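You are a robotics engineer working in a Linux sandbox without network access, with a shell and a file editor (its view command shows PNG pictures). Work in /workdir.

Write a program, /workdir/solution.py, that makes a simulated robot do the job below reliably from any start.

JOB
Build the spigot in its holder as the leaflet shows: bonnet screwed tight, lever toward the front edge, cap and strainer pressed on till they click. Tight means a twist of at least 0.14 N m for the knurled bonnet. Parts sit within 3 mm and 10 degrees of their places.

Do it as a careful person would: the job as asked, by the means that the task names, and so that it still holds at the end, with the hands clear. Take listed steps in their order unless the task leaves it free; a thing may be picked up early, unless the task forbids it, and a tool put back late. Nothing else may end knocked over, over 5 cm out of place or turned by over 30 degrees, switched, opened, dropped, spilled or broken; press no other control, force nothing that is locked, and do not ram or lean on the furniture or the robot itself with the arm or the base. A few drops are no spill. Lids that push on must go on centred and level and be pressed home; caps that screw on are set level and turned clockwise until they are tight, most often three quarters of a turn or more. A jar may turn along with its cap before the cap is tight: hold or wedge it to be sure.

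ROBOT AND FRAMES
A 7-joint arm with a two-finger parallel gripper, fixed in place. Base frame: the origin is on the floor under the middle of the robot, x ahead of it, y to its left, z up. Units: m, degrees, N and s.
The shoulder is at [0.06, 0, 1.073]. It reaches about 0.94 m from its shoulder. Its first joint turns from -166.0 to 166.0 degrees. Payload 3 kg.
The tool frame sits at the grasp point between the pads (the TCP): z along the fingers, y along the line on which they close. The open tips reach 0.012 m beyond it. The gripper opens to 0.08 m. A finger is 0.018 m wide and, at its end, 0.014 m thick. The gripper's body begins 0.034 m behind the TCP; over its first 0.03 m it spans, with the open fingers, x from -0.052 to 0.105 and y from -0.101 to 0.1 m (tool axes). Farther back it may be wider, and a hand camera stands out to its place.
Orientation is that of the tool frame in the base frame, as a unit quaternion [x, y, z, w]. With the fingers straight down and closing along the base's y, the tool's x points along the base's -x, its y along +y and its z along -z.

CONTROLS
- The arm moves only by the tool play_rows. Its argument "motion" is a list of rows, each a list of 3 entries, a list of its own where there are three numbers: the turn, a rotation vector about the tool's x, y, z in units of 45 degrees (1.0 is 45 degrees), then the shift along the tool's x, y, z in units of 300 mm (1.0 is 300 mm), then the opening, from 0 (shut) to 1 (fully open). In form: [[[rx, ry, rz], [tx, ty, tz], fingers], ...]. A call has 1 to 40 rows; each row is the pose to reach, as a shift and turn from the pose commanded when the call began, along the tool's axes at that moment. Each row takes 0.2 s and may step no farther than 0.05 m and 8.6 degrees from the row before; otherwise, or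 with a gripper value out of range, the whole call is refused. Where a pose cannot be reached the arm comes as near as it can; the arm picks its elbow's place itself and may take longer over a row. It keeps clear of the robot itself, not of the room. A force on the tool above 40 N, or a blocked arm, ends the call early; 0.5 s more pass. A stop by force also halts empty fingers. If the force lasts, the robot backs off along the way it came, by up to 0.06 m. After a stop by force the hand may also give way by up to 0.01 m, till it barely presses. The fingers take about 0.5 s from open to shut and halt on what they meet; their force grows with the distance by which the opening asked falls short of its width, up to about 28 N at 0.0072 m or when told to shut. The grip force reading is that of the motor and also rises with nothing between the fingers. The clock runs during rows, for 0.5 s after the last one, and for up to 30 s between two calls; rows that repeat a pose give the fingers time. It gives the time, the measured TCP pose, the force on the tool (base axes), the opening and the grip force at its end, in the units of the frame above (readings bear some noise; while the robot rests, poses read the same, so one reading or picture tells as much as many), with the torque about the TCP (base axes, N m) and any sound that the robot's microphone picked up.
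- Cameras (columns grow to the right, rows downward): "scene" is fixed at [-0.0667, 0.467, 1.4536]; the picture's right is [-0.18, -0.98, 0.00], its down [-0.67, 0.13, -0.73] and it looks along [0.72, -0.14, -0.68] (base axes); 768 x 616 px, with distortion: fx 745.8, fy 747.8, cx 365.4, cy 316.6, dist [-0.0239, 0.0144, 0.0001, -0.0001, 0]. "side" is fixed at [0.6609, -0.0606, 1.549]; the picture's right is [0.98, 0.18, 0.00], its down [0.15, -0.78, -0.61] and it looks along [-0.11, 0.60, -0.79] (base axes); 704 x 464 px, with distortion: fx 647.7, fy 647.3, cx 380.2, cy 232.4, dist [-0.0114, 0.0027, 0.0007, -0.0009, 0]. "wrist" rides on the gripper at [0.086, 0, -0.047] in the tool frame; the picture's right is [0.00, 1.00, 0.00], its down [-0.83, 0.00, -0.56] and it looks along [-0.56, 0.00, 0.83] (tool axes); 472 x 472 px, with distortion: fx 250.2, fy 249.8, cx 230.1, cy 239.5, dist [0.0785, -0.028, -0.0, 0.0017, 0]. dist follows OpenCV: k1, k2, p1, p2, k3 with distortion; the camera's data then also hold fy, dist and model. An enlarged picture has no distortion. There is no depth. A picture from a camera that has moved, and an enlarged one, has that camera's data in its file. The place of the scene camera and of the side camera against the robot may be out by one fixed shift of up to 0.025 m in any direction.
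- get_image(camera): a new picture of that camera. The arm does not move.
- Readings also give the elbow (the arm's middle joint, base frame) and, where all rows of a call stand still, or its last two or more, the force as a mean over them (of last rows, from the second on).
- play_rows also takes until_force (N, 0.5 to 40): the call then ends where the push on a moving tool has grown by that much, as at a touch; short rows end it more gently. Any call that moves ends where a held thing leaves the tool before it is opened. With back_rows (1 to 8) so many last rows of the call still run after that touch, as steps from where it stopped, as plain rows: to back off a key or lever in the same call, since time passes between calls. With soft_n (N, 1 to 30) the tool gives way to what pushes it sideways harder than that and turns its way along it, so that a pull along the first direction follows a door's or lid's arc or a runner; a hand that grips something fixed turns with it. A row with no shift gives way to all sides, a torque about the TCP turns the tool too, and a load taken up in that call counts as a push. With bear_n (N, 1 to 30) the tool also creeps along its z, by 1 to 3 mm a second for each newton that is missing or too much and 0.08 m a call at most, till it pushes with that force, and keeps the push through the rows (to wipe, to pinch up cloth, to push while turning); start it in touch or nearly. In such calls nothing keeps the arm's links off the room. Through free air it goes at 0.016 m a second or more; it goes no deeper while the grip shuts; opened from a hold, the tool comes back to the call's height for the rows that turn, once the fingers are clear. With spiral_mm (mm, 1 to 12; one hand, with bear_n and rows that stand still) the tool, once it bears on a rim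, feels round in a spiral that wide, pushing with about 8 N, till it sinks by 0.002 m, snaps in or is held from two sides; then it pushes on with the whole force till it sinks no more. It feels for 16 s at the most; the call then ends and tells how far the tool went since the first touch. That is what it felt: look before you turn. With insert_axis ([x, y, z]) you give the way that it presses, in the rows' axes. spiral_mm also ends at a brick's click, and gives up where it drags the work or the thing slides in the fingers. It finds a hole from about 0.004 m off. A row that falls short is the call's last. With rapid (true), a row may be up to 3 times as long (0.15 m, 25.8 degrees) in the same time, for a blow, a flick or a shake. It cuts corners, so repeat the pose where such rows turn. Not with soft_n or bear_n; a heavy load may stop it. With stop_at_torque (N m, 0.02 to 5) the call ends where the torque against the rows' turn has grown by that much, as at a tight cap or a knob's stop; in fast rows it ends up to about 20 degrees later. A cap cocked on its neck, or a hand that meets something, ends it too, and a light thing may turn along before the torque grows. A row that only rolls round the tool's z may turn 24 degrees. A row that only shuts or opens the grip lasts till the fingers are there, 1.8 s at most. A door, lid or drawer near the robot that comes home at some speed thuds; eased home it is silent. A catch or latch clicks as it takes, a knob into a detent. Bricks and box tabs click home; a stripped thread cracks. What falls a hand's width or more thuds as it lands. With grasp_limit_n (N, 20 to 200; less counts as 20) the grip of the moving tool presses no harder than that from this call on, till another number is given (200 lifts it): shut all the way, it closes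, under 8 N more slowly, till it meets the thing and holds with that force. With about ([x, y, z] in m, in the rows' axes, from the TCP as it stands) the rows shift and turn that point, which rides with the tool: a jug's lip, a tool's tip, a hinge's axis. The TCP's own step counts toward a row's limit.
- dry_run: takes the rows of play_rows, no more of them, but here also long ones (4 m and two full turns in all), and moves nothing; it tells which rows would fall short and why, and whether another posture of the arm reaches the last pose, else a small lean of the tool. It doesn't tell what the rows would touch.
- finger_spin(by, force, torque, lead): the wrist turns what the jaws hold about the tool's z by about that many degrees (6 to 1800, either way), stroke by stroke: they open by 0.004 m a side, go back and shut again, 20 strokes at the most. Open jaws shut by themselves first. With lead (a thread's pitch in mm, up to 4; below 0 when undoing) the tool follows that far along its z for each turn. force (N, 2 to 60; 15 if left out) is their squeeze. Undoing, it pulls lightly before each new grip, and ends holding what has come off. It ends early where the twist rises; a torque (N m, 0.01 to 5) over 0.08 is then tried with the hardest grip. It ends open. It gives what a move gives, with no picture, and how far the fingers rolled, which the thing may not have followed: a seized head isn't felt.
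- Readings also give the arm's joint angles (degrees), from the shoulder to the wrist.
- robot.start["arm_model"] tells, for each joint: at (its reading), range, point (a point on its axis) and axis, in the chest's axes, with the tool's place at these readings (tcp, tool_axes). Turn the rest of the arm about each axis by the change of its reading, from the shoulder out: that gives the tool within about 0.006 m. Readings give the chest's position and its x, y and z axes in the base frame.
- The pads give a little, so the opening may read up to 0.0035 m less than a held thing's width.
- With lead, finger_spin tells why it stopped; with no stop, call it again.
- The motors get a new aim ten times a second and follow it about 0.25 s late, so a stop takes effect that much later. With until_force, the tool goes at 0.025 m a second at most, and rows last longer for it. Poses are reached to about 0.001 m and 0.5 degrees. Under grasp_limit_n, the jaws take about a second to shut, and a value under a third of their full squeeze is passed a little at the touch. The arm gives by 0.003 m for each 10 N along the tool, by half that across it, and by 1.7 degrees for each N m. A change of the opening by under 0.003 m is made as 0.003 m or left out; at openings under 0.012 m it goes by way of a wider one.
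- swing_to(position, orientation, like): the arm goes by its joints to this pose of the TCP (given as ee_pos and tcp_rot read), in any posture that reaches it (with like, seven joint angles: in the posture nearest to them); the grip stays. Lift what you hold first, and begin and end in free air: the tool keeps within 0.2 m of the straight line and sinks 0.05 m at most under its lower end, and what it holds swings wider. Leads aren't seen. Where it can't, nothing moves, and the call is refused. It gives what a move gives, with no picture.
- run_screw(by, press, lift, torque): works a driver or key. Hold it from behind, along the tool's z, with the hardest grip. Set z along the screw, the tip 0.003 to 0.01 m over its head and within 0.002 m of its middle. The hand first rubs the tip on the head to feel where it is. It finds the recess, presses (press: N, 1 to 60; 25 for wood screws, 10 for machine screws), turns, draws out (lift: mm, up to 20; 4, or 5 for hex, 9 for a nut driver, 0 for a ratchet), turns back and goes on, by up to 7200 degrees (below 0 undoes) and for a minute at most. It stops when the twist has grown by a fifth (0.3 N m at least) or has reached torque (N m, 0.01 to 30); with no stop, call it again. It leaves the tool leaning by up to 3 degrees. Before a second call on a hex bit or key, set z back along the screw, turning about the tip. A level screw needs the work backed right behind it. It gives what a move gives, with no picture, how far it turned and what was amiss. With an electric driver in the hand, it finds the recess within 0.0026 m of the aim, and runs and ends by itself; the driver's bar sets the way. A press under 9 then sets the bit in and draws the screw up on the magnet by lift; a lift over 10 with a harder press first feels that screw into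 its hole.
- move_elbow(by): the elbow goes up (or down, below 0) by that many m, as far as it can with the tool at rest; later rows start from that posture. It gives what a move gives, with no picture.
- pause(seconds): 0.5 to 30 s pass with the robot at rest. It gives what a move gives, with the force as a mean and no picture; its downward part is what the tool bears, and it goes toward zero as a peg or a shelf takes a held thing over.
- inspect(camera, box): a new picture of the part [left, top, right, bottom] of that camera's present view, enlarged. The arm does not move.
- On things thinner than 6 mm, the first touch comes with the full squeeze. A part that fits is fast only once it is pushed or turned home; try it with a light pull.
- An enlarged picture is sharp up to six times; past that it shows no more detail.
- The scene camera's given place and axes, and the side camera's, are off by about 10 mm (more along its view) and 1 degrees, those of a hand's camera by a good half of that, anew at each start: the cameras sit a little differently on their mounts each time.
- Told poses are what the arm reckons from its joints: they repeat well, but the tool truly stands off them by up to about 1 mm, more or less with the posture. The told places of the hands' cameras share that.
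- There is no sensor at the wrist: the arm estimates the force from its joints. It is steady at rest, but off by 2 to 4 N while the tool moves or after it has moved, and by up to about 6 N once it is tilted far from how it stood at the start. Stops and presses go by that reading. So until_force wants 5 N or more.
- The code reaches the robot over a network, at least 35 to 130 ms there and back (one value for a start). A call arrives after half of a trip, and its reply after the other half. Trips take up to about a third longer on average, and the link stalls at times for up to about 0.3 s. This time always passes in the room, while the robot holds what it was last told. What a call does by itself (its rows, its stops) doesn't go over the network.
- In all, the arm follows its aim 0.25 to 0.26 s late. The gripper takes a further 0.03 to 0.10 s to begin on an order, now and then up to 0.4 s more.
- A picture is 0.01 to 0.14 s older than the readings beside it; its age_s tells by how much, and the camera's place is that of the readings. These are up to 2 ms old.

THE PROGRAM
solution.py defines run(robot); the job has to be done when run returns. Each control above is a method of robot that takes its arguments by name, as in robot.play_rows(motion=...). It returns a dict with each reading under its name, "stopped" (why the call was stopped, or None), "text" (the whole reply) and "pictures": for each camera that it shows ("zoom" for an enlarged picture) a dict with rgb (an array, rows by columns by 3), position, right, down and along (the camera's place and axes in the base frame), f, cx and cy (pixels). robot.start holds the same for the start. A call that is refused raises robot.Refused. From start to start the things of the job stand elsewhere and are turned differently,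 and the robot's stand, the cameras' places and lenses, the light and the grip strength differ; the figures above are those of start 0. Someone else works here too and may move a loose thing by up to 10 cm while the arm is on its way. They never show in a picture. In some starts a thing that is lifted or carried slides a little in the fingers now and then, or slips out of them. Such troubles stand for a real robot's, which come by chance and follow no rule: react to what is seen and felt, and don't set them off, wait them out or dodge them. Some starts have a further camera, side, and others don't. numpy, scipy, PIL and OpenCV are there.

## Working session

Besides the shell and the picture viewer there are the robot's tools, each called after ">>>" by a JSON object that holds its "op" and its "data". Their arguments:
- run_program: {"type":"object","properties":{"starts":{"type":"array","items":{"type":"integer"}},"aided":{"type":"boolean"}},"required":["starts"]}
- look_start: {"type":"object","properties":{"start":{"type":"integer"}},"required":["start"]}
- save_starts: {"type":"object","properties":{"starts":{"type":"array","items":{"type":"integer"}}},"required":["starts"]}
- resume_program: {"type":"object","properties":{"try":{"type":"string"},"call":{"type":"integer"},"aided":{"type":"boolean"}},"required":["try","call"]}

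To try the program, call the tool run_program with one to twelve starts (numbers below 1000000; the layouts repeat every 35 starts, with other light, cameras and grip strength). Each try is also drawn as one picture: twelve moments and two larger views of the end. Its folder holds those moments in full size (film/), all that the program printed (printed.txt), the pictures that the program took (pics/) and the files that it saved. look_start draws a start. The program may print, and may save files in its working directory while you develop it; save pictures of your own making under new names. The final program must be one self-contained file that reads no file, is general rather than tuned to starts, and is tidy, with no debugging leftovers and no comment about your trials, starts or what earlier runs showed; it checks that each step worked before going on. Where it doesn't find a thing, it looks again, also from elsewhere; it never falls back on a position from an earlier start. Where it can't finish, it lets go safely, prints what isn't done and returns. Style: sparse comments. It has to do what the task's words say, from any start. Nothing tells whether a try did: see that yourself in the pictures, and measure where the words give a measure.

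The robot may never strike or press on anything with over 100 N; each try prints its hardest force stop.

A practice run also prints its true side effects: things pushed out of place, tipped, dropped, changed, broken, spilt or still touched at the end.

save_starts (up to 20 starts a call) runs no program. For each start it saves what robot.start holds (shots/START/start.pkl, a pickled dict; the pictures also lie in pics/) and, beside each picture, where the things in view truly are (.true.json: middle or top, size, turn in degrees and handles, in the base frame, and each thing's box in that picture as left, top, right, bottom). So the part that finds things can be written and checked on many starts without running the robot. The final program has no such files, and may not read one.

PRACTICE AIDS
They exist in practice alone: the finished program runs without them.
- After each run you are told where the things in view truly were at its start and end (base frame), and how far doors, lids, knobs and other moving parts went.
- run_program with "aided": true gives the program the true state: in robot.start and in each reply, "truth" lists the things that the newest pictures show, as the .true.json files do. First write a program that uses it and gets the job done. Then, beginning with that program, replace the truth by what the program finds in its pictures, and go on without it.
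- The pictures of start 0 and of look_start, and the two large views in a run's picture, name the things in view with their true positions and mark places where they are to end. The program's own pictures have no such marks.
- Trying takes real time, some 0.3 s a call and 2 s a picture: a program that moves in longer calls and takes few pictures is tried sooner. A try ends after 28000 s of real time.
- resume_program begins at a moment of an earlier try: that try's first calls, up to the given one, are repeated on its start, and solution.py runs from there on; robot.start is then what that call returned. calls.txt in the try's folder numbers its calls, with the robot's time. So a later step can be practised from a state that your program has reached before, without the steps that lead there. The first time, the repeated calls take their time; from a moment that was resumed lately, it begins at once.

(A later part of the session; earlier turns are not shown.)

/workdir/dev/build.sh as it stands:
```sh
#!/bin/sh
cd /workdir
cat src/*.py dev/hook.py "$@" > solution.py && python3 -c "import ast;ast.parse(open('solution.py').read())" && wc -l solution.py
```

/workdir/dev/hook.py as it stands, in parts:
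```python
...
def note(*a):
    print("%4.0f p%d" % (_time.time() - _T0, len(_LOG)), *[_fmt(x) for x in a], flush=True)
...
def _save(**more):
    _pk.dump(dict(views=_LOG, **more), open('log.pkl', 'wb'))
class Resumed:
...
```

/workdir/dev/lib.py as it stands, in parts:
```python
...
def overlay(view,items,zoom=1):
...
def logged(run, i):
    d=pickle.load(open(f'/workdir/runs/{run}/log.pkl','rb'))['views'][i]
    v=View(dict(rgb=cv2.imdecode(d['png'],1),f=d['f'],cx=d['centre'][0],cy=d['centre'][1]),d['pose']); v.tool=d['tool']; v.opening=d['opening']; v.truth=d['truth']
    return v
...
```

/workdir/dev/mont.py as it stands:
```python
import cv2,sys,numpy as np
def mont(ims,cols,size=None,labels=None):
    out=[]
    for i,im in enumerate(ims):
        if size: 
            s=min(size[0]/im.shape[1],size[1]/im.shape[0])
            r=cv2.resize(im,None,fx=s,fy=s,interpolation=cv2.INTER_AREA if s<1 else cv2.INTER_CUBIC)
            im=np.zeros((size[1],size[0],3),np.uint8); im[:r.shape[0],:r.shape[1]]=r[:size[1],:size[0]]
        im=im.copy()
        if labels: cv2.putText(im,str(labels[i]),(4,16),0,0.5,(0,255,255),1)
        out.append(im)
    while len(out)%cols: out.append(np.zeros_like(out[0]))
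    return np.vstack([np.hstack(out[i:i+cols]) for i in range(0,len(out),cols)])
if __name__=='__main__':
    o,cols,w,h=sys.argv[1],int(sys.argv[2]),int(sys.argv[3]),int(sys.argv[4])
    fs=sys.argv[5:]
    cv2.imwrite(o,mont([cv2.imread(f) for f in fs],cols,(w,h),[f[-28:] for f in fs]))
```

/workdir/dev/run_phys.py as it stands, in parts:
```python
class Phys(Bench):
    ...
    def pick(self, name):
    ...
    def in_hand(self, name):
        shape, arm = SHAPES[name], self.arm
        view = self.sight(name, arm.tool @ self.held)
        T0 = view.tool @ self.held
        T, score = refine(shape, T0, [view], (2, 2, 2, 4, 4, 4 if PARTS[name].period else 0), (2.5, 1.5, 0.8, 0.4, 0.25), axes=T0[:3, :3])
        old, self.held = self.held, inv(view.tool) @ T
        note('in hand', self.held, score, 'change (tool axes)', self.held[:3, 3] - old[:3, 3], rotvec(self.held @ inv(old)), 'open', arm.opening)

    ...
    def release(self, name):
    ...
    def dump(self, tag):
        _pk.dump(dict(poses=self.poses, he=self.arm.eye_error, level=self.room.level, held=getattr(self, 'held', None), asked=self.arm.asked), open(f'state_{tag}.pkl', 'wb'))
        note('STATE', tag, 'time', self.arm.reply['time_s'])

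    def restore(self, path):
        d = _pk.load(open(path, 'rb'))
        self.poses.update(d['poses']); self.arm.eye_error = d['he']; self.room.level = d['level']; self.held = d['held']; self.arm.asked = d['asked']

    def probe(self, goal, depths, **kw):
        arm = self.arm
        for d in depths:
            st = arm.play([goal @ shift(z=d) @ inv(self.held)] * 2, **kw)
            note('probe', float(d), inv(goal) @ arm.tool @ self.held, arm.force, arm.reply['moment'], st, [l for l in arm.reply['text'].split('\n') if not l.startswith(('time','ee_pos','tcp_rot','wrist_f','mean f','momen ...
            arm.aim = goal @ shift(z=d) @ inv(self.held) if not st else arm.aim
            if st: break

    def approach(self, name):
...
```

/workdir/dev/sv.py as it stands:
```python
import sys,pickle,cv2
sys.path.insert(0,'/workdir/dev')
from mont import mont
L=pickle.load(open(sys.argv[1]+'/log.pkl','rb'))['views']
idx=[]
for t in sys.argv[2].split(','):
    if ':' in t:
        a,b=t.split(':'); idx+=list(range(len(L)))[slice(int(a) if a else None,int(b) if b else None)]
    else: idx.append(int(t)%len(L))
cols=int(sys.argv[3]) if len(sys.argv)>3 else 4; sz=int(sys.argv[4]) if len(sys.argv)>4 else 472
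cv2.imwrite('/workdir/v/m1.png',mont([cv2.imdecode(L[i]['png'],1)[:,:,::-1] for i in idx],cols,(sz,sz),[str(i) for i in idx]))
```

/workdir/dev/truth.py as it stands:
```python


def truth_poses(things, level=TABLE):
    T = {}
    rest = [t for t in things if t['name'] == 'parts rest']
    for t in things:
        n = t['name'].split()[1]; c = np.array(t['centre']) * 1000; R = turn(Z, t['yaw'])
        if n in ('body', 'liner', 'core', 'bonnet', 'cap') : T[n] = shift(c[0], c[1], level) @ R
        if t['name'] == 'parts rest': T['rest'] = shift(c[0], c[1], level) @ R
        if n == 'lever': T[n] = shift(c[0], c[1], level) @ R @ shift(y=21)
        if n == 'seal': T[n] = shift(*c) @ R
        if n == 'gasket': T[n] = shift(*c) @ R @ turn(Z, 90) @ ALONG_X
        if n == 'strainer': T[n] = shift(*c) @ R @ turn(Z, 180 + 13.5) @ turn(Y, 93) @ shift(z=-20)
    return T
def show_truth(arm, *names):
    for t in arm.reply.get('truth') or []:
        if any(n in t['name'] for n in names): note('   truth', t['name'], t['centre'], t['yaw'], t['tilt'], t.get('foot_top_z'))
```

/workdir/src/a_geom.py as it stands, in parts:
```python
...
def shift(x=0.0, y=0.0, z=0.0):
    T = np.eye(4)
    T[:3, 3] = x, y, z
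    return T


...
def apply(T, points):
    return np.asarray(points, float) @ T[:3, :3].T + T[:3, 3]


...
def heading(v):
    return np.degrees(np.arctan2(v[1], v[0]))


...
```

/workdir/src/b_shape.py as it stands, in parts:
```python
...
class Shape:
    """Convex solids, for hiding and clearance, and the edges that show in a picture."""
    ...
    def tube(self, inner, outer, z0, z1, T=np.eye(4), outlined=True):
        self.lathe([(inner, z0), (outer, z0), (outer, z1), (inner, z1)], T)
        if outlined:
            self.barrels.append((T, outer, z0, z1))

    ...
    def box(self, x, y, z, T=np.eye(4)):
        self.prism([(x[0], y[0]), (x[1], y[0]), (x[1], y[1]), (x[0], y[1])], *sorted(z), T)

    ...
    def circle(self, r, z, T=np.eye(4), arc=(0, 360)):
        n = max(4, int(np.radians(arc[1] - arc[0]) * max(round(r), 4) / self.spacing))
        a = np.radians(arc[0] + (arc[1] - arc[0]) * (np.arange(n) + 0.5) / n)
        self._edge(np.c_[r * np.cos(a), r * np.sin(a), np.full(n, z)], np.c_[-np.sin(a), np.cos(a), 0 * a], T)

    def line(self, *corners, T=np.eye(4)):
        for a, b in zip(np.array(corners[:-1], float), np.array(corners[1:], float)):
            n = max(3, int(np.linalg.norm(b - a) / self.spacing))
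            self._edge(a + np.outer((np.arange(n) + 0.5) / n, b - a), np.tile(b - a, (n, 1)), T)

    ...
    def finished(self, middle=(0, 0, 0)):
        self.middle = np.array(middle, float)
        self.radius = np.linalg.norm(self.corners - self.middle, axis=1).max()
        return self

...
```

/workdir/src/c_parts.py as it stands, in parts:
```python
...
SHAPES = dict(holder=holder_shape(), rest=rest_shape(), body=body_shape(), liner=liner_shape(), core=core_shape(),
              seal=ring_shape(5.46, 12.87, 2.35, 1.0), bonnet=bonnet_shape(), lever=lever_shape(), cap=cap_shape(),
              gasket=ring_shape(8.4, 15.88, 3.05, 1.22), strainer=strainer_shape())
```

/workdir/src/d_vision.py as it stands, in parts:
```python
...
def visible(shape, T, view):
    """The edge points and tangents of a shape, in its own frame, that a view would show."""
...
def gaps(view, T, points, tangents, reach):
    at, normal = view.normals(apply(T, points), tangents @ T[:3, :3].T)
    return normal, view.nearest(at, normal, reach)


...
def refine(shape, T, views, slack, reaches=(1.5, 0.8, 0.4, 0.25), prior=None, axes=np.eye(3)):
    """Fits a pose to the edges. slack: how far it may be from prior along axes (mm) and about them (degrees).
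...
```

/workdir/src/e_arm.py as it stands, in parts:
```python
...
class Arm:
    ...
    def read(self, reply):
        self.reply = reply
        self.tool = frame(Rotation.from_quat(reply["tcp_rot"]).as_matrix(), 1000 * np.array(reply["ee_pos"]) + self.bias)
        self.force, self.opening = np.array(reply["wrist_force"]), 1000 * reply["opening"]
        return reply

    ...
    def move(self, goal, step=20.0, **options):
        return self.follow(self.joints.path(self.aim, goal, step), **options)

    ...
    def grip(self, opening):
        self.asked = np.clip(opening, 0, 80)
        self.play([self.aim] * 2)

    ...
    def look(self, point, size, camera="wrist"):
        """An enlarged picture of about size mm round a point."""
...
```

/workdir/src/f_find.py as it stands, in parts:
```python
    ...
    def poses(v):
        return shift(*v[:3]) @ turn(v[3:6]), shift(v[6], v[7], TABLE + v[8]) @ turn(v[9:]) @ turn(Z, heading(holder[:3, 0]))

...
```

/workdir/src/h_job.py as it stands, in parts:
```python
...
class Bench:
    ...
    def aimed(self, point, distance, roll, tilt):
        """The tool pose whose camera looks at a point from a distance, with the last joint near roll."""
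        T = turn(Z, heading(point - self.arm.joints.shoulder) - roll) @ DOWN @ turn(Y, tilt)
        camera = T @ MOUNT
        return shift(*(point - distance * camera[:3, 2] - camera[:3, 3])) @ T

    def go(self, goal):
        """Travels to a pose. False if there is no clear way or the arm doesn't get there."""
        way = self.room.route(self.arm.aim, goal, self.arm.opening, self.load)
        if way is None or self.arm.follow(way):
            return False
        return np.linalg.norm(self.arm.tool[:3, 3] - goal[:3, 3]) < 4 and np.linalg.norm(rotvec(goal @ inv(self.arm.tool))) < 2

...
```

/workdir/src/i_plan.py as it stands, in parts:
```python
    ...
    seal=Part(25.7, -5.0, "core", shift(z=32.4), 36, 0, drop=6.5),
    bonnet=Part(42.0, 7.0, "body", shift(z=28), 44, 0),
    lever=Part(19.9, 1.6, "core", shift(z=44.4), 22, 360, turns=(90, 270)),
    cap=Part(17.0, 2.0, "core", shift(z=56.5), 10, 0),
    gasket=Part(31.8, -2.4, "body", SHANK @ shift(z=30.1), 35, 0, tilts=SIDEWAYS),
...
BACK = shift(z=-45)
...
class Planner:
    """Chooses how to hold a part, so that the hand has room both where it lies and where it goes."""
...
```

```bash
cd /workdir && cat runs/023_start0/printed.txt | cut -c1-200
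```

```text
  14 p2 in hand [0.70 -0.06 13.94 | z -0.011 -0.010 -1.000 yaw -91.1] 0.79 change (tool axes) [-0.05, 0.03, -0.01] [-0.23, 0.17, 0.07] open 19.20
  16 p2 probe 18.00 [-0.28 0.30 18.29 | -0.11 0.32 -0.22] [1.9, -3.4, -0.3] [0.26, 0.06, 0.07] None []
  17 p2 probe 14.00 [-0.00 0.24 14.49 | -0.11 0.32 -0.22] [1.6, -3.3, 0.6] [0.31, 0.07, 0.08] None []
  17 p2 probe 12.00 [0.87 0.55 12.39 | -0.11 0.32 -0.22] [1.7, -3.3, 1.0] [0.27, 0.07, 0.16] None []
  18 p2 probe 11.00 [1.09 0.57 11.39 | -0.11 0.32 -0.22] [1.7, -3.2, 0.6] [0.23, 0.09, 0.24] None []
  19 p2 probe 9.00 [0.55 0.81 10.69 | -0.21 0.38 -0.22] [1.0, -2.9, 3.4] [0.2, 0.09, 0.18] None []
  21 p2 probe 6.00 [0.36 0.23 5.69 | -0.12 0.32 0.19] [1.4, -2.6, 0.5] [0.18, 0.16, 0.12] None []
  22 p2 probe 3.00 [0.50 0.20 3.29 | -0.12 0.32 0.19] [1.2, -2.7, 0.2] [0.26, -0.01, 0.12] None []
  23 p2 probe 1.00 [0.42 0.14 1.09 | -0.12 0.32 0.19] [1.4, -3.0, 0.2] [0.21, -0.07, 0.19] None []
  25 p2 probe 0.00 [0.45 0.28 0.29 | -0.12 0.32 0.19] [1.8, -3.0, 1.3] [0.22, -0.01, 0.16] None []
  26 p2 probe -1.00 [0.46 0.31 0.29 | -0.02 0.26 0.19] [1.5, -3.1, 3.0] [0.23, -0.02, 0.16] None []
  27 p2 probe -2.00 [0.41 0.39 0.29 | -0.02 0.26 0.19] [1.0, -3.6, 4.7] [0.24, 0.03, 0.17] None []
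  29 p2 probe -4.00 [0.44 0.53 0.19 | -0.02 0.26 0.19] [0.0, -4.5, 8.2] [0.2, 0.05, 0.13] None []
  30 p3 in hand [0.73 -0.19 13.76 | z -0.006 0.003 -1.000 yaw -91.1] 0.73 change (tool axes) [0.04, -0.13, -0.19] [0.78, -0.31, 0.06] open 19.20
  30 p3    truth valve core [0.597, 0.472, 0.811] -33.00 0 [0.778, 0.844]
  30 p3    truth spigot lever [0.586, 0.454, 0.829] -32.00 1 [0.822, 0.835]
  33 p3 turn -3 [3.13 0.53 83.48 | 0.04 0.01 9.91] [2.2, -3.1, 0.2] [0.28, 0.14, 0.08]
  33 p3    truth valve core [0.597, 0.472, 0.811] -33.00 0 [0.778, 0.844]
  33 p3    truth spigot lever [0.585, 0.455, 0.829] -35.00 0 [0.823, 0.835]
  33 p3    truth knurled bonnet [0.596, 0.472, 0.812] -47.00 0 [0.802, 0.822]
  35 p3 turn -6 [3.09 0.51 83.48 | 0.04 0.02 6.83] [2.7, -3.1, 0.4] [0.33, 0.35, 0.14]
  35 p3    truth valve core [0.597, 0.472, 0.811] -33.00 0 [0.778, 0.844]
  35 p3    truth spigot lever [0.584, 0.455, 0.829] -38.00 0 [0.823, 0.835]
  35 p3    truth knurled bonnet [0.596, 0.472, 0.812] -47.00 0 [0.802, 0.822]
  37 p3 turn -9 [2.92 0.53 83.48 | 0.14 -0.02 3.80] [2.2, -3.8, 0.5] [0.38, 0.16, 0.06]
  37 p3    truth valve core [0.596, 0.472, 0.811] -35.00 0 [0.778, 0.844]
  37 p3    truth spigot lever [0.583, 0.456, 0.829] -41.00 0 [0.823, 0.835]
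  37 p3    truth knurled bonnet [0.596, 0.472, 0.812] -47.00 0 [0.802, 0.822]
  39 p3 turn -12.60 [2.90 0.41 83.59 | -0.03 0.19 0.06] [2.1, -4.2, 0.4] [0.21, 0.21, 0.12]
  39 p3    truth valve core [0.596, 0.472, 0.811] -39.00 0 [0.778, 0.844]
  39 p3    truth spigot lever [0.582, 0.457, 0.829] -45.00 0 [0.823, 0.835]
  39 p3    truth knurled bonnet [0.596, 0.472, 0.812] -47.00 0 [0.802, 0.822]
  41 p3 turn -16 [3.11 0.48 83.59 | 0.02 0.05 -3.39] [1.8, -4.4, 0.2] [0.34, 0.07, 0.07]
  41 p3    truth valve core [0.597, 0.472, 0.811] -42.00 0 [0.778, 0.844]
  41 p3    truth spigot lever [0.581, 0.458, 0.829] -48.00 0 [0.823, 0.835]
  41 p3    truth knurled bonnet [0.596, 0.472, 0.812] -47.00 0 [0.802, 0.822]
  43 p3 turn -20 [2.92 0.48 83.59 | 0.01 0.06 -7.27] [1.4, -4.3, 0.3] [0.41, 0.06, 0.04]
  43 p3    truth valve core [0.597, 0.472, 0.811] -46.00 0 [0.778, 0.844]
  43 p3    truth spigot lever [0.58, 0.459, 0.829] -52.00 0 [0.823, 0.835]
  43 p3    truth knurled bonnet [0.596, 0.472, 0.812] -47.00 0 [0.802, 0.822]
  46 p3 turn -30 [3.08 0.34 83.59 | z 0.002 -0.000 1.000 yaw -17.2] [2.2, -2.8, -1.4] [0.2, 0.14, 0.15]
  46 p3    truth valve core [0.597, 0.472, 0.811] -56.00 0 [0.778, 0.844]
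  46 p3    truth spigot lever [0.578, 0.462, 0.829] -62.00 0 [0.823, 0.835]
  46 p3    truth knurled bonnet [0.596, 0.472, 0.812] -47.00 0 [0.802, 0.822]
  47 p3 turn -20 [3.01 0.39 83.49 | -0.03 -0.05 -7.27] [1.4, -4.0, 1.6] [0.39, 0.04, 0.09]
  47 p3    truth valve core [0.597, 0.472, 0.811] -56.00 0 [0.778, 0.844]
  47 p3    truth spigot lever [0.58, 0.459, 0.829] -52.00 0 [0.823, 0.835]
  47 p3    truth knurled bonnet [0.596, 0.472, 0.812] -47.00 0 [0.802, 0.822]
  50 p3 turn -12 [3.02 0.43 83.59 | -0.23 0.02 0.52] [0.0, -6.5, 0.1] [0.41, 0.04, -0.01]
  50 p3    truth valve core [0.597, 0.472, 0.811] -50.00 0 [0.778, 0.844]
  50 p3    truth spigot lever [0.582, 0.457, 0.829] -44.00 0 [0.823, 0.835]
  50 p3    truth knurled bonnet [0.596, 0.472, 0.812] -42.00 0 [0.802, 0.822]
  50 p4 in hand [0.59 -0.20 13.76 | z -0.002 0.001 -1.000 yaw -90.8] 0.73 change (tool axes) [-0.15, -0.0, 0.0] [-0.12, -0.18, 0.22] open 19.20
  52 p4 released [0.7, -5.0, -0.3] []
  53 p5 lever in holder [3.16 0.58 83.52 | 0.04 0.19 -0.06] 0.22
  53 p5    truth spigot lever [0.58, 0.459, 0.828] -50.00 5 [0.819, 0.836]
  53 p5 STATE lever time 443.80
  58 p5 go True G [-0.55 -0.15 15.38 | z 0.168 0.045 -0.985 yaw 15.0]
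  58 p6 cap lies [527.23 394.27 739.55 | z 0.000 0.000 1.000 yaw -14.0] 0.92 vs truth [-0.57 -0.90 -0.00 | 0.00 0.00 0.00]
  60 p6 down None [0.3, -1.5, -0.1]
  61 p7 second look [0.30 0.14 0.41 | 0.29 -0.49 -0.00] 0.90 tool off [0.09 -0.55 -0.02 | 0.18 0.12 -0.01]
  61 p7 grip 16.00 27.70 [0.2, -1.6, -0.1] expected [-1.84 0.54 14.92 | z 0.166 -0.000 -0.986 yaw 15.2]
  62 p8 in hand [-2.58 -0.08 15.22 | z 0.173 -0.003 -0.985 yaw 15.3] 0.86 change (tool axes) [-0.74, -0.62, 0.3] [-0.14, -0.38, -0.03] open 16.00
  64 p9 in hand [-2.71 -0.08 15.27 | z 0.174 -0.002 -0.985 yaw 15.3] 0.88 change (tool axes) [-0.13, 0.0, 0.05] [0.04, -0.09, 0.01] open 16.00
  72 p9 go True
  72 p10 in hand [-2.71 -0.11 15.28 | z 0.175 -0.002 -0.985 yaw 15.3] 0.83 change (tool axes) [-0.0, -0.03, 0.01] [0.01, -0.0, 0.0] open 16.00
  73 p11 base [0.14 0.43 0.08 | 0.00 0.00 0.00] 0.53
  74 p11 before [-0.48 -0.05 13.13 | -0.02 -0.13 0.05] [0.6, -2.1, -0.7]
  74 p11 STATE abovecap time 467.20
  74 p11 probe 12.00 [-0.07 0.02 12.13 | -0.02 -0.13 0.05] [0.6, -1.8, -0.4] [0.13, -0.02, 0.01] None []
  75 p11 probe 10.00 [-0.30 -0.30 10.23 | -0.02 -0.13 0.05] [0.9, -2.2, -0.4] [0.21, 0.04, -0.04] None []
  76 p11 probe 9.00 [-0.48 -0.05 9.33 | -0.02 -0.13 0.05] [0.5, -2.1, -0.6] [0.23, -0.04, 0.01] None []
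  77 p11 probe 8.00 [-0.04 -0.11 8.23 | -0.02 -0.13 0.05] [0.6, -2.2, -0.5] [0.17, -0.04, 0.03] None []
  78 p11 probe 7.00 [-0.21 0.00 7.33 | -0.02 -0.13 0.05] [0.8, -2.2, -0.1] [0.19, -0.06, -0.01] None []
  80 p11 probe 6.00 [-0.24 -0.22 6.23 | -0.02 -0.13 0.05] [0.7, -2.4, 0.0] [0.24, 0.01, 0.0] None []
  82 p11 probe 5.00 [-0.21 0.00 5.43 | -0.02 -0.13 0.05] [0.2, -2.2, -0.2] [0.16, -0.03, 0.07] None []
  83 p11 probe 4.00 [-0.35 -0.02 4.13 | -0.02 -0.13 0.05] [0.6, -2.1, -0.5] [0.13, -0.03, 0.13] None []
  85 p11 probe 3.00 [-0.26 -0.08 3.33 | -0.02 -0.13 0.05] [0.5, -1.7, 0.0] [0.11, 0.0, 0.14] None []
  87 p11 probe 2.00 [-0.35 -0.02 2.23 | -0.02 -0.13 0.05] [0.2, -2.3, -0.1] [0.23, -0.02, 0.08] None []
  89 p11 probe 1.00 [-0.62 -0.07 1.93 | -0.02 -0.13 0.05] [0.0, -2.5, 2.1] [0.25, -0.02, 0.11] None []
  91 p11 probe 0.00 [-0.90 -0.12 1.93 | -0.02 -0.13 0.05] [-0.2, -2.6, 4.0] [0.25, -0.03, 0.09] None []
  92 p11 probe -1.00 [-1.16 -0.31 1.63 | -0.03 -0.12 0.16] [-0.7, -3.2, 5.9] [0.25, 0.0, 0.1] None []
  94 p11 probe -2.00 [-1.30 -0.34 1.63 | -0.03 -0.12 0.16] [-1.5, -4.0, 7.9] [0.21, 0.0, 0.1] None []
  96 p11 probe -3.00 [-1.27 -0.15 1.53 | -0.14 -0.10 0.15] [-1.2, -3.0, 9.0] [0.2, 0.01, 0.09] None []
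  99 p11 probe -4.00 [-1.75 -0.40 1.53 | -0.01 -0.01 0.16] [-2.4, -4.3, 11.3] [0.14, -0.02, 0.03] None []
 101 p11 probe -6.00 [-1.62 -0.54 1.43 | -0.10 0.12 0.16] [-1.4, -4.0, 13.7] [0.21, -0.02, 0.05] None []
 103 p11 probe -8.00 [-2.14 -0.42 1.03 | -0.10 0.12 0.16] [-2.8, -4.1, 16.1] [0.2, -0.07, 0.02] None []
 106 p11 probe -10.00 [-2.40 -0.61 -0.57 | -0.10 0.12 0.16] [-1.6, -5.0, 17.0] [0.2, -0.03, 0.07] None []
 108 p11 probe -12.00 [-1.81 -0.42 -1.77 | -0.08 0.23 0.16] [-1.9, -3.8, 17.2] [0.18, 0.0, -0.01] None ['heard: snap']
 109 p12 in hand [-1.96 0.20 15.06 | z 0.184 -0.019 -0.983 yaw 15.3] 0.31 change (tool axes) [0.75, 0.3, -0.22] [-0.94, -0.57, -0.18] open 16.00
 109 p12    truth valve core [0.597, 0.472, 0.811] -51.00 1 [0.778, 0.844]
 109 p12    truth spigot lever [0.58, 0.459, 0.829] -51.00 2 [0.822, 0.835]
 109 p12    truth stem cap [0.597, 0.473, 0.843] -148.00 1 [0.835, 0.85]
```

```bash
cd /workdir && tail -1 runs/023_start0/calls.txt; sed -i 's/shift(z=28), 44, 0)/shift(z=27.5), 44, 0, drop=6.0)/; s/"core", shift(z=56.5), 10, 0)/"core", shift(z=57.0), 10, 0, drop=1.5)/; s/shift(z=44.4), 22/shift(z=44.6), 22/' src/i_plan.py; cat > dev/r1.py <<'EOF'


def run(robot):
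    b = Phys(Resumed(robot, '/workdir/shots/0/start.pkl')); b.planner = Planner(b.room)
    try:
        b.restore('/workdir/runs/023_start0/state_abovecap.pkl')
        arm = b.arm; H = b.poses['holder']
        arm.look(H[:3,3]+85*Z, 60)
        arm.grip(30); arm.move(arm.aim @ BACK)
        b.poses['cap'] = b.poses['core'] @ shift(z=57)
        b.poses['body'] = H @ shift(2.2, 0, 34.1)
        b.dump('cap')
        b.pick('gasket'); goal = b.approach('gasket'); b.dump('abovegasket')
        b.probe(goal, [37, 35, 33, 31, 29, 27, 25, 22, 19, 16, 13, 10, 7, 4, 2, 0, -2, -4])
        b.in_hand('gasket'); show_truth(arm, 'gasket', 'body')
        b.poses['gasket'] = arm.tool @ b.held
        b.release('gasket'); b.dump('gasket')
    finally:
        _save()
EOF
dev/build.sh dev/truth.py dev/run_phys.py dev/r1.py
```

```text
295 486.6 s inspect
1163 solution.py
```

>>> {"op": "resume_program", "data": {"try": "runs/023_start0", "call": 295, "aided": true}}

```text
start 0: the program crashed; ended at 503 s after 13 calls; force stops 0; side effects: spigot rest is still touched; spigot gasket is still touched; picture: runs/024_start0/film.png
truly, at the start (base frame, m): spigot body middle [0.444, 0.559, 0.758], turned 1.0 degrees; valve liner middle [0.666, 0.426, 0.755], turned 46.0 degrees; valve core middle [0.471, 0.409, 0.773], turned 50.0 degrees; stem seal middle [0.716, 0.389, 0.755], turned -30.0 degrees; spigot lever middle [0.52, 0.323, 0.746], turned -6.0 degrees; shank gasket middle [0.688, 0.341, 0.762], turned -120.0 degrees; knurled bonnet middle [0.524, 0.61, 0.75], turned -38.0 degrees; stem cap middle [0.528, 0.395, 0.748], turned -14.0 degrees; mesh strainer middle [0.663, 0.289, 0.757], turned 136.0 degrees
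truly, at the end (base frame, m): spigot body middle [0.596, 0.472, 0.792], turned -44.0 degrees; spigot lever middle [0.58, 0.459, 0.829], turned -51.0 degrees; shank gasket middle [0.688, 0.34, 0.787], turned -121.0 degrees; knurled bonnet middle [0.596, 0.472, 0.812], turned -43.0 degrees; stem cap middle [0.596, 0.472, 0.843], turned -148.0 degrees; mesh strainer middle [0.663, 0.29, 0.782], turned 136.0 degrees; parts rest middle [0.688, 0.34, 0.773], turned -30.0 degrees; mint infuser middle [0.919, 0.148, 0.763], turned -45.0 degrees; ginger infuser middle [0.983, 0.212, 0.763], turned -45.0 degrees; spigot leaflet middle [0.768, 0.691, 0.873], turned -31.0 degrees; trial jar middle [0.981, 0.087, 0.787], turned -45.0 degrees; trial jar middle [1.044, 0.151, 0.787], turned -45.0 degrees
  99 p1 STATE cap time 489.70
 103 p1 go True G [-3.10 0.00 10.16 | z 0.940 0.000 -0.342 yaw 180.0]
 104 p2 gasket lies [687.69 340.60 760.69 | z -0.863 0.506 -0.003 yaw -30.1] 0.85 vs truth [1.31 0.50 0.07 | 0.39 0.18 -0.00]
 105 p2 down None [0.6, -3.0, -1.1]
 105 p3 second look [-1.06 0.24 -0.22 | 0.39 -0.31 -0.00] 0.64 tool off [-0.20 1.13 -0.05 | -0.20 0.13 0.02]
 106 p3 grip 27.20 28.00 [0.6, -2.9, -1.0] expected [9.24 -0.92 5.54 | z -0.937 -0.005 -0.349 yaw -179.5]
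 107 p4 in hand [7.51 -0.99 6.75 | z -0.943 -0.010 -0.332 yaw -179.5] 0.32 change (tool axes) [-1.73, -0.07, 1.2] [-0.09, 1.06, 0.25] open 27.20
 109 p5 in hand [6.60 -0.94 7.43 | z -0.947 -0.013 -0.322 yaw -179.5] 0.34 change (tool axes) [-0.92, 0.05, 0.68] [-0.06, 0.62, 0.16] open 27.20
Traceback (most recent call last):
  File "solution.py", line 1157, in run
    b.pick('gasket'); goal = b.approach('gasket'); b.dump('abovegasket')
                             ~~~~~~~~~~^^^^^^^^^^
  File "solution.py", line 1124, in approach
    seat = inv(base) @ goal
           ~~~~~~~~~~^~~~~~
ValueError: matmul: Input operand 1 does not have enough dimensions (has 0, gufunc core with signature (n?,k),(k,m?)->(n?,m?) requires 1)
```

```bash
cd /workdir && cat runs/024_start0/printed.txt | cut -c1-200;  python3 dev/sv.py runs/024_start0 0: 3 480
```

```text
  99 p1 STATE cap time 489.70
 103 p1 go True G [-3.10 0.00 10.16 | z 0.940 0.000 -0.342 yaw 180.0]
 104 p2 gasket lies [687.69 340.60 760.69 | z -0.863 0.506 -0.003 yaw -30.1] 0.85 vs truth [1.31 0.50 0.07 | 0.39 0.18 -0.00]
 105 p2 down None [0.6, -3.0, -1.1]
 105 p3 second look [-1.06 0.24 -0.22 | 0.39 -0.31 -0.00] 0.64 tool off [-0.20 1.13 -0.05 | -0.20 0.13 0.02]
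 106 p3 grip 27.20 28.00 [0.6, -2.9, -1.0] expected [9.24 -0.92 5.54 | z -0.937 -0.005 -0.349 yaw -179.5]
 107 p4 in hand [7.51 -0.99 6.75 | z -0.943 -0.010 -0.332 yaw -179.5] 0.32 change (tool axes) [-1.73, -0.07, 1.2] [-0.09, 1.06, 0.25] open 27.20
 109 p5 in hand [6.60 -0.94 7.43 | z -0.947 -0.013 -0.322 yaw -179.5] 0.34 change (tool axes) [-0.92, 0.05, 0.68] [-0.06, 0.62, 0.16] open 27.20
Traceback (most recent call last):
  File "solution.py", line 1157, in run
    b.pick('gasket'); goal = b.approach('gasket'); b.dump('abovegasket')
                             ~~~~~~~~~~^^^^^^^^^^
  File "solution.py", line 1124, in approach
    seat = inv(base) @ goal
           ~~~~~~~~~~^~~~~~
ValueError: matmul: Input operand 1 does not have enough dimensions (has 0, gufunc core with signature (n?,k),(k,m?)->(n?,m?) requires 1)
```

View /workdir/v/m1.png

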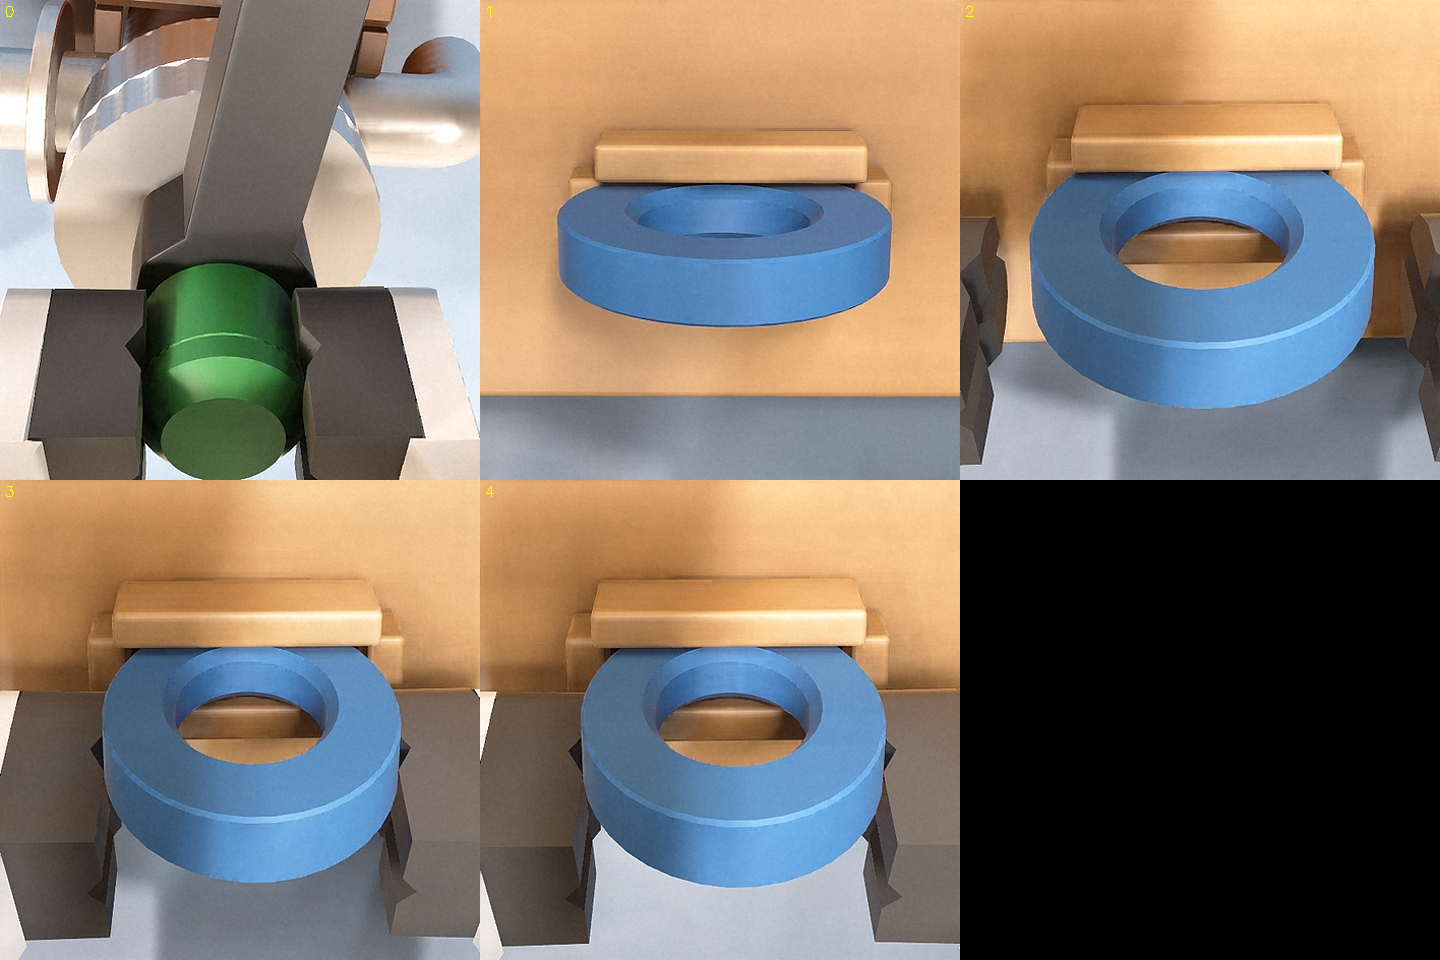

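```bash
cd /workdir && cat > dev/r1.py <<'EOF'


def run(robot):
    b = Phys(Resumed(robot, '/workdir/shots/0/start.pkl')); b.planner = Planner(b.room)
    try:
        b.restore('/workdir/runs/024_start0/state_cap.pkl')
        arm = b.arm; H = b.poses['holder']
        arm.look(H[:3,3]+85*Z, 60)
        arm.grip(30); arm.move(arm.aim @ BACK); arm.grip(80)
        R = b.poses['rest']
        for roll, tilt in (-150, 25), (-95, -10), (-40, -10), (20, -15), (80, -5):
            for y in (56, 0, -57):
                p = apply(R, (0, y, 10))
                if b.go(b.aimed(p, 140, roll, tilt)):
                    arm.look(p, 75)
                else: note('no', roll, y)
    finally:
        _save()
EOF
dev/build.sh dev/truth.py dev/run_phys.py dev/r1.py
```

```text
1162 solution.py
```

>>> {"op": "resume_program", "data": {"try": "runs/023_start0", "call": 295, "aided": true}}

```text
start 0: the program ran to its end; ended at 522 s after 35 calls; force stops 0; side effects: none; picture: runs/025_start0/film.png
truly, at the start (base frame, m): spigot body middle [0.444, 0.559, 0.758], turned 1.0 degrees; valve liner middle [0.666, 0.426, 0.755], turned 46.0 degrees; valve core middle [0.471, 0.409, 0.773], turned 50.0 degrees; stem seal middle [0.716, 0.389, 0.755], turned -30.0 degrees; spigot lever middle [0.52, 0.323, 0.746], turned -6.0 degrees; shank gasket middle [0.688, 0.341, 0.762], turned -120.0 degrees; knurled bonnet middle [0.524, 0.61, 0.75], turned -38.0 degrees; stem cap middle [0.528, 0.395, 0.748], turned -14.0 degrees; mesh strainer middle [0.663, 0.289, 0.757], turned 136.0 degrees
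truly, at the end (base frame, m): spigot body middle [0.596, 0.472, 0.792], turned -44.0 degrees; spigot lever middle [0.58, 0.459, 0.829], turned -51.0 degrees; shank gasket middle [0.688, 0.341, 0.762], turned -120.0 degrees; knurled bonnet middle [0.596, 0.472, 0.812], turned -43.0 degrees; stem cap middle [0.597, 0.472, 0.843], turned -148.0 degrees; mesh strainer middle [0.663, 0.29, 0.757], turned 147.0 degrees; parts rest middle [0.688, 0.34, 0.748], turned -30.0 degrees; berry infuser middle [0.856, 0.085, 0.763], turned -45.0 degrees; mint infuser middle [0.919, 0.148, 0.763], turned -45.0 degrees; ginger infuser middle [0.983, 0.212, 0.763], turned -45.0 degrees; trial jar middle [0.917, 0.023, 0.787], turned -45.0 degrees; trial jar middle [0.981, 0.087, 0.787], turned -45.0 degrees; spigot leaflet middle [0.768, 0.691, 0.873], turned -31.0 degrees; trial jar middle [1.044, 0.151, 0.787], turned -45.0 degrees
```

```bash
cd /workdir && cat runs/025_start0/printed.txt | cut -c1-200;  python3 dev/sv.py runs/025_start0 1: 5 380
```

```text
(no output)
```

View /workdir/v/m1.png

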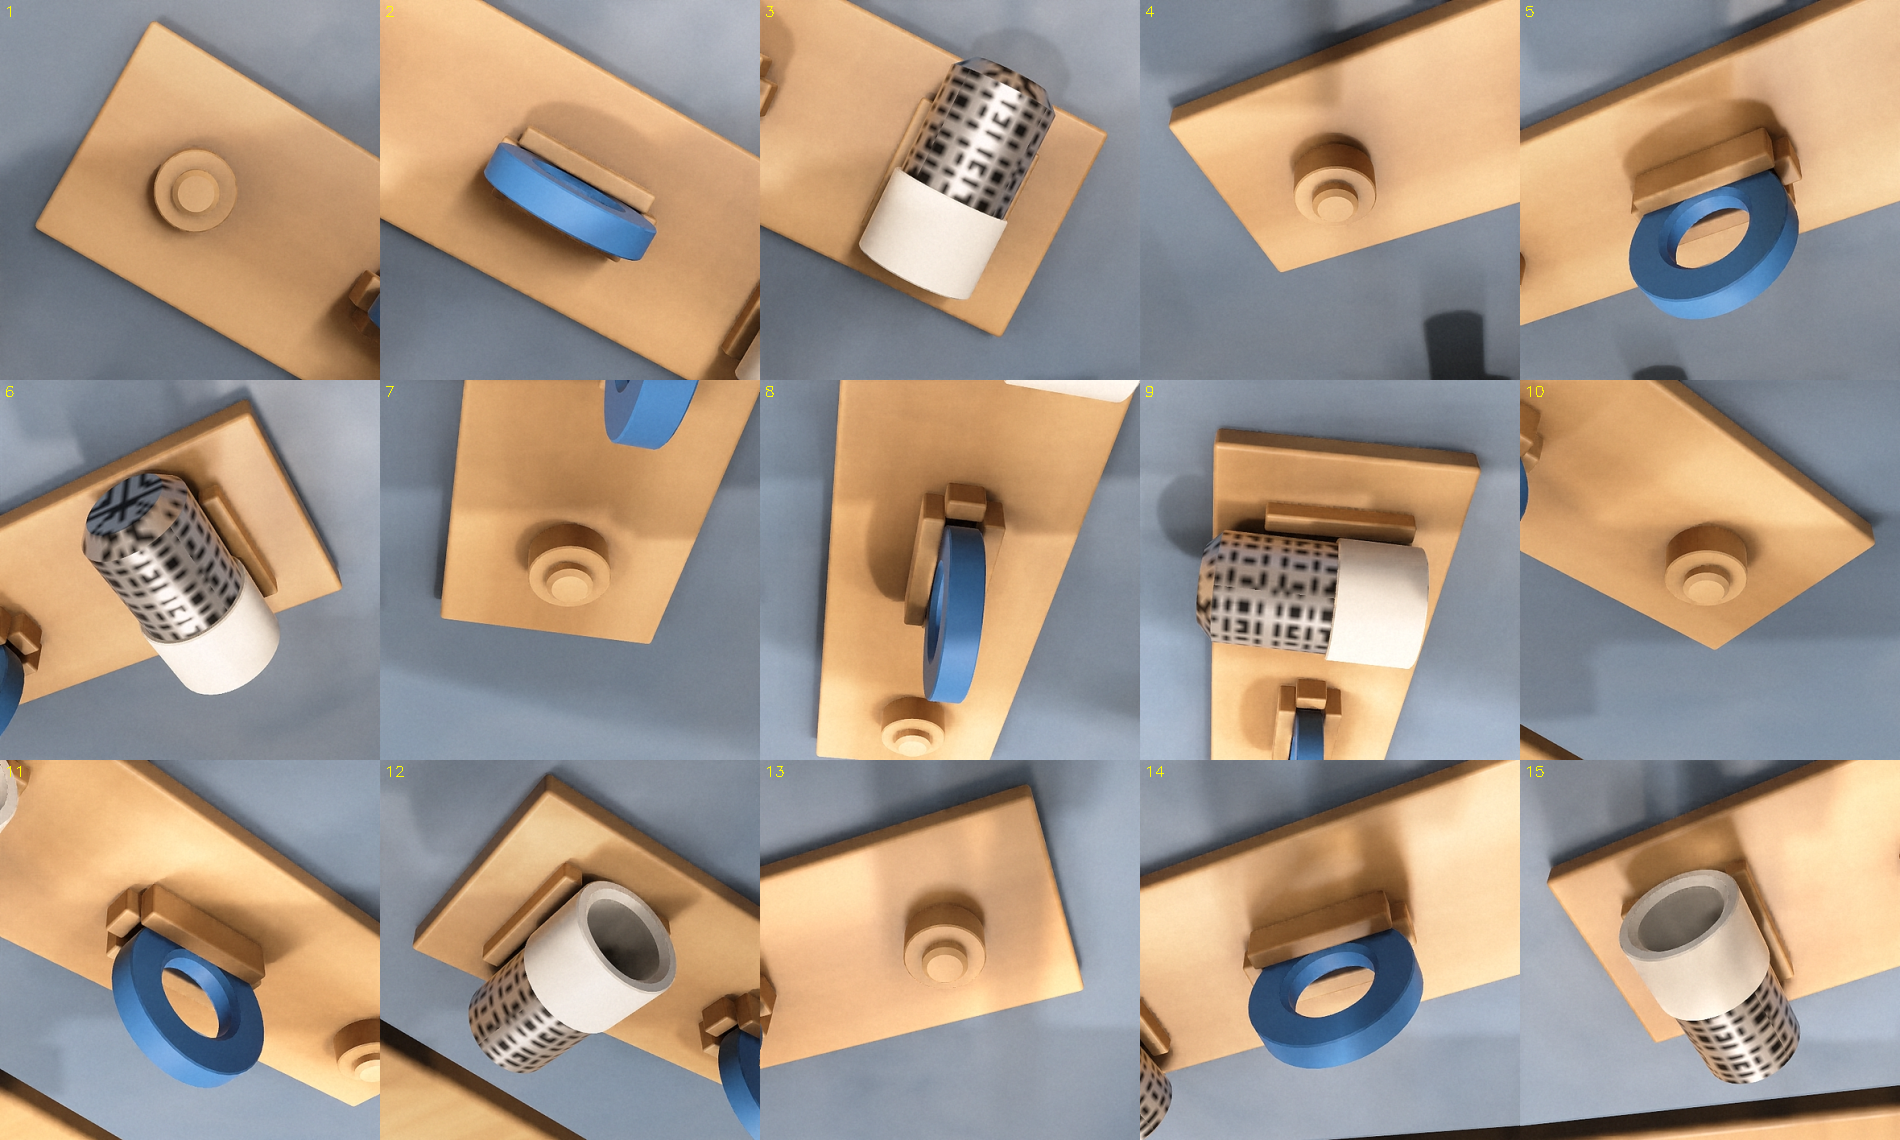

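```bash
cd /workdir && cat > dev/t10.py <<'EOF'
exec(open('/workdir/dev/lib.py').read())
st=pickle.load(open('runs/024_start0/state_cap.pkl','rb')); P=st['poses']
V=[logged('025_start0',i) for i in range(1,16)]
def rect(s,x,y,z): s.line((x[0],y[0],z),(x[1],y[0],z),(x[1],y[1],z),(x[0],y[1],z),(x[0],y[0],z))
def blk(s,x,y,z0,z1):
    x=sorted(x);y=sorted(y);s.box(x,y,(z0,z1)); rect(s,x,y,z1); rect(s,x,y,z0+0.05)
    for a in x:
        for b in y: s.line((a,b,z0),(a,b,z1))
def make(p):
    s=Shape(1.5)
    blk(s,(-p['w'],p['w']),(-p['l'],p['l']),0,p['h'])
    T=shift(y=p['py']); s.tube(0,p['pr'],p['h'],p['ph'],T); s.tube(0,p['qr'],p['ph'],p['qh'],T)
    for r,z in (p['pr'],p['h']+.05),(p['pr'],p['ph']),(p['qr'],p['ph']+.05),(p['qr'],p['qh']): s.circle(r,z,T)
    for k in (-1,1):
        blk(s,(k*p['a0'],k*p['a1']),(-p['ay'],p['ay']),p['h'],p['ah'])
        blk(s,(-p['bx'],p['bx']),(k*p['b0'],k*p['b1']),p['h'],p['bh'])
        blk(s,(-p['cx'],p['cx']),(p['cy']+k*p['c0'],p['cy']+k*p['c1']),p['h'],p['ch'])
    return s.finished((0,0,5))
p=dict(w=24,l=80,h=5,py=56,pr=8,ph=12.5,qr=4,qh=16,a0=3.5,a1=7.5,ay=14,ah=13,bx=3.5,b0=14,b1=18,bh=12,cx=14,cy=-57,c0=9,c1=13,ch=9)
R=P['rest']
scr=[(SHAPES['gasket'],P['gasket'],0.5),(SHAPES['strainer'],P['strainer'],1.0)]
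for v in V: v.screens=scr
R,sc=refine(make(p),R,V,(2,2,.5,.3,.3,2)); print(R[:3,3],heading(R[:3,0]),sc)
def score(p,px):
    s=make(p); t=0;n=0
    for v in V:
        pt,tg=visible(s,R,v); g=gaps(v,R,pt,tg,px)[1]; t+=np.nansum(np.clip(1-abs(g)/px,0,1)); n+=len(pt)
    return t-0.25*n
for px,steps in ((5,(-2,-1,1,2)),(4,(-1,-.5,.5,1)),(2.5,(-.5,-.25,.25,.5))):
    best=score(p,px)
    for k in p:
        base=p[k]
        for d in steps:
            q=dict(p);q[k]=base+d; s=score(q,px)
            if s>best: best,p=s,q
    R,sc=refine(make(p),R,V,(2,2,.5,.3,.3,2),(.5,.25)); print(p,R[:3,3],heading(R[:3,0]),sc,flush=True)
s=make(p)
cv2.imwrite('v/m1.png',mont([overlay(V[i],[(s,R)]) for i in (0,3,4,7,8,10,11,13)],4,(472,472)))
pickle.dump((p,R),open('/tmp/rest.pkl','wb'))
EOF
time python3 dev/t10.py
```

```text
[687.54264049 339.61457386 739.94473064] -30.39888867400256 0.5424874658446863
{'w': 24, 'l': 80, 'h': 5, 'py': 56, 'pr': 8, 'ph': 12.5, 'qr': 4, 'qh': 14, 'a0': 3.5, 'a1': 7.5, 'ay': 14, 'ah': 13, 'bx': 3.5, 'b0': 14, 'b1': 17, 'bh': 11, 'cx': 14, 'cy': -56, 'c0': 11, 'c1': 13, 'ch': 10} [687.52311994 339.58441815 739.94884869] -30.400443130840266 0.5789112985992285
{'w': 24, 'l': 80, 'h': 5, 'py': 56, 'pr': 8, 'ph': 12.5, 'qr': 5, 'qh': 13, 'a0': 3.5, 'a1': 7.5, 'ay': 14, 'ah': 13.5, 'bx': 3.0, 'b0': 15, 'b1': 17, 'bh': 11, 'cx': 14, 'cy': -56, 'c0': 12, 'c1': 13, 'ch': 10} [687.52923401 339.58182709 739.90595398] -30.399567237032024 0.5801643088651235
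{'w': 24, 'l': 80, 'h': 5, 'py': 56, 'pr': 8, 'ph': 12.5, 'qr': 5, 'qh': 13, 'a0': 3.75, 'a1': 7.5, 'ay': 13.75, 'ah': 13.5, 'bx': 3.25, 'b0': 14.75, 'b1': 17, 'bh': 11.25, 'cx': 13.5, 'cy': -56, 'c0': 12.25, 'c1': 13, 'ch': 10} [687.52319235 339.58372263 739.91267468] -30.404307518763137 0.6039251244682452
real	0m24.837s
user	0m24.643s
sys	0m0.161s
```

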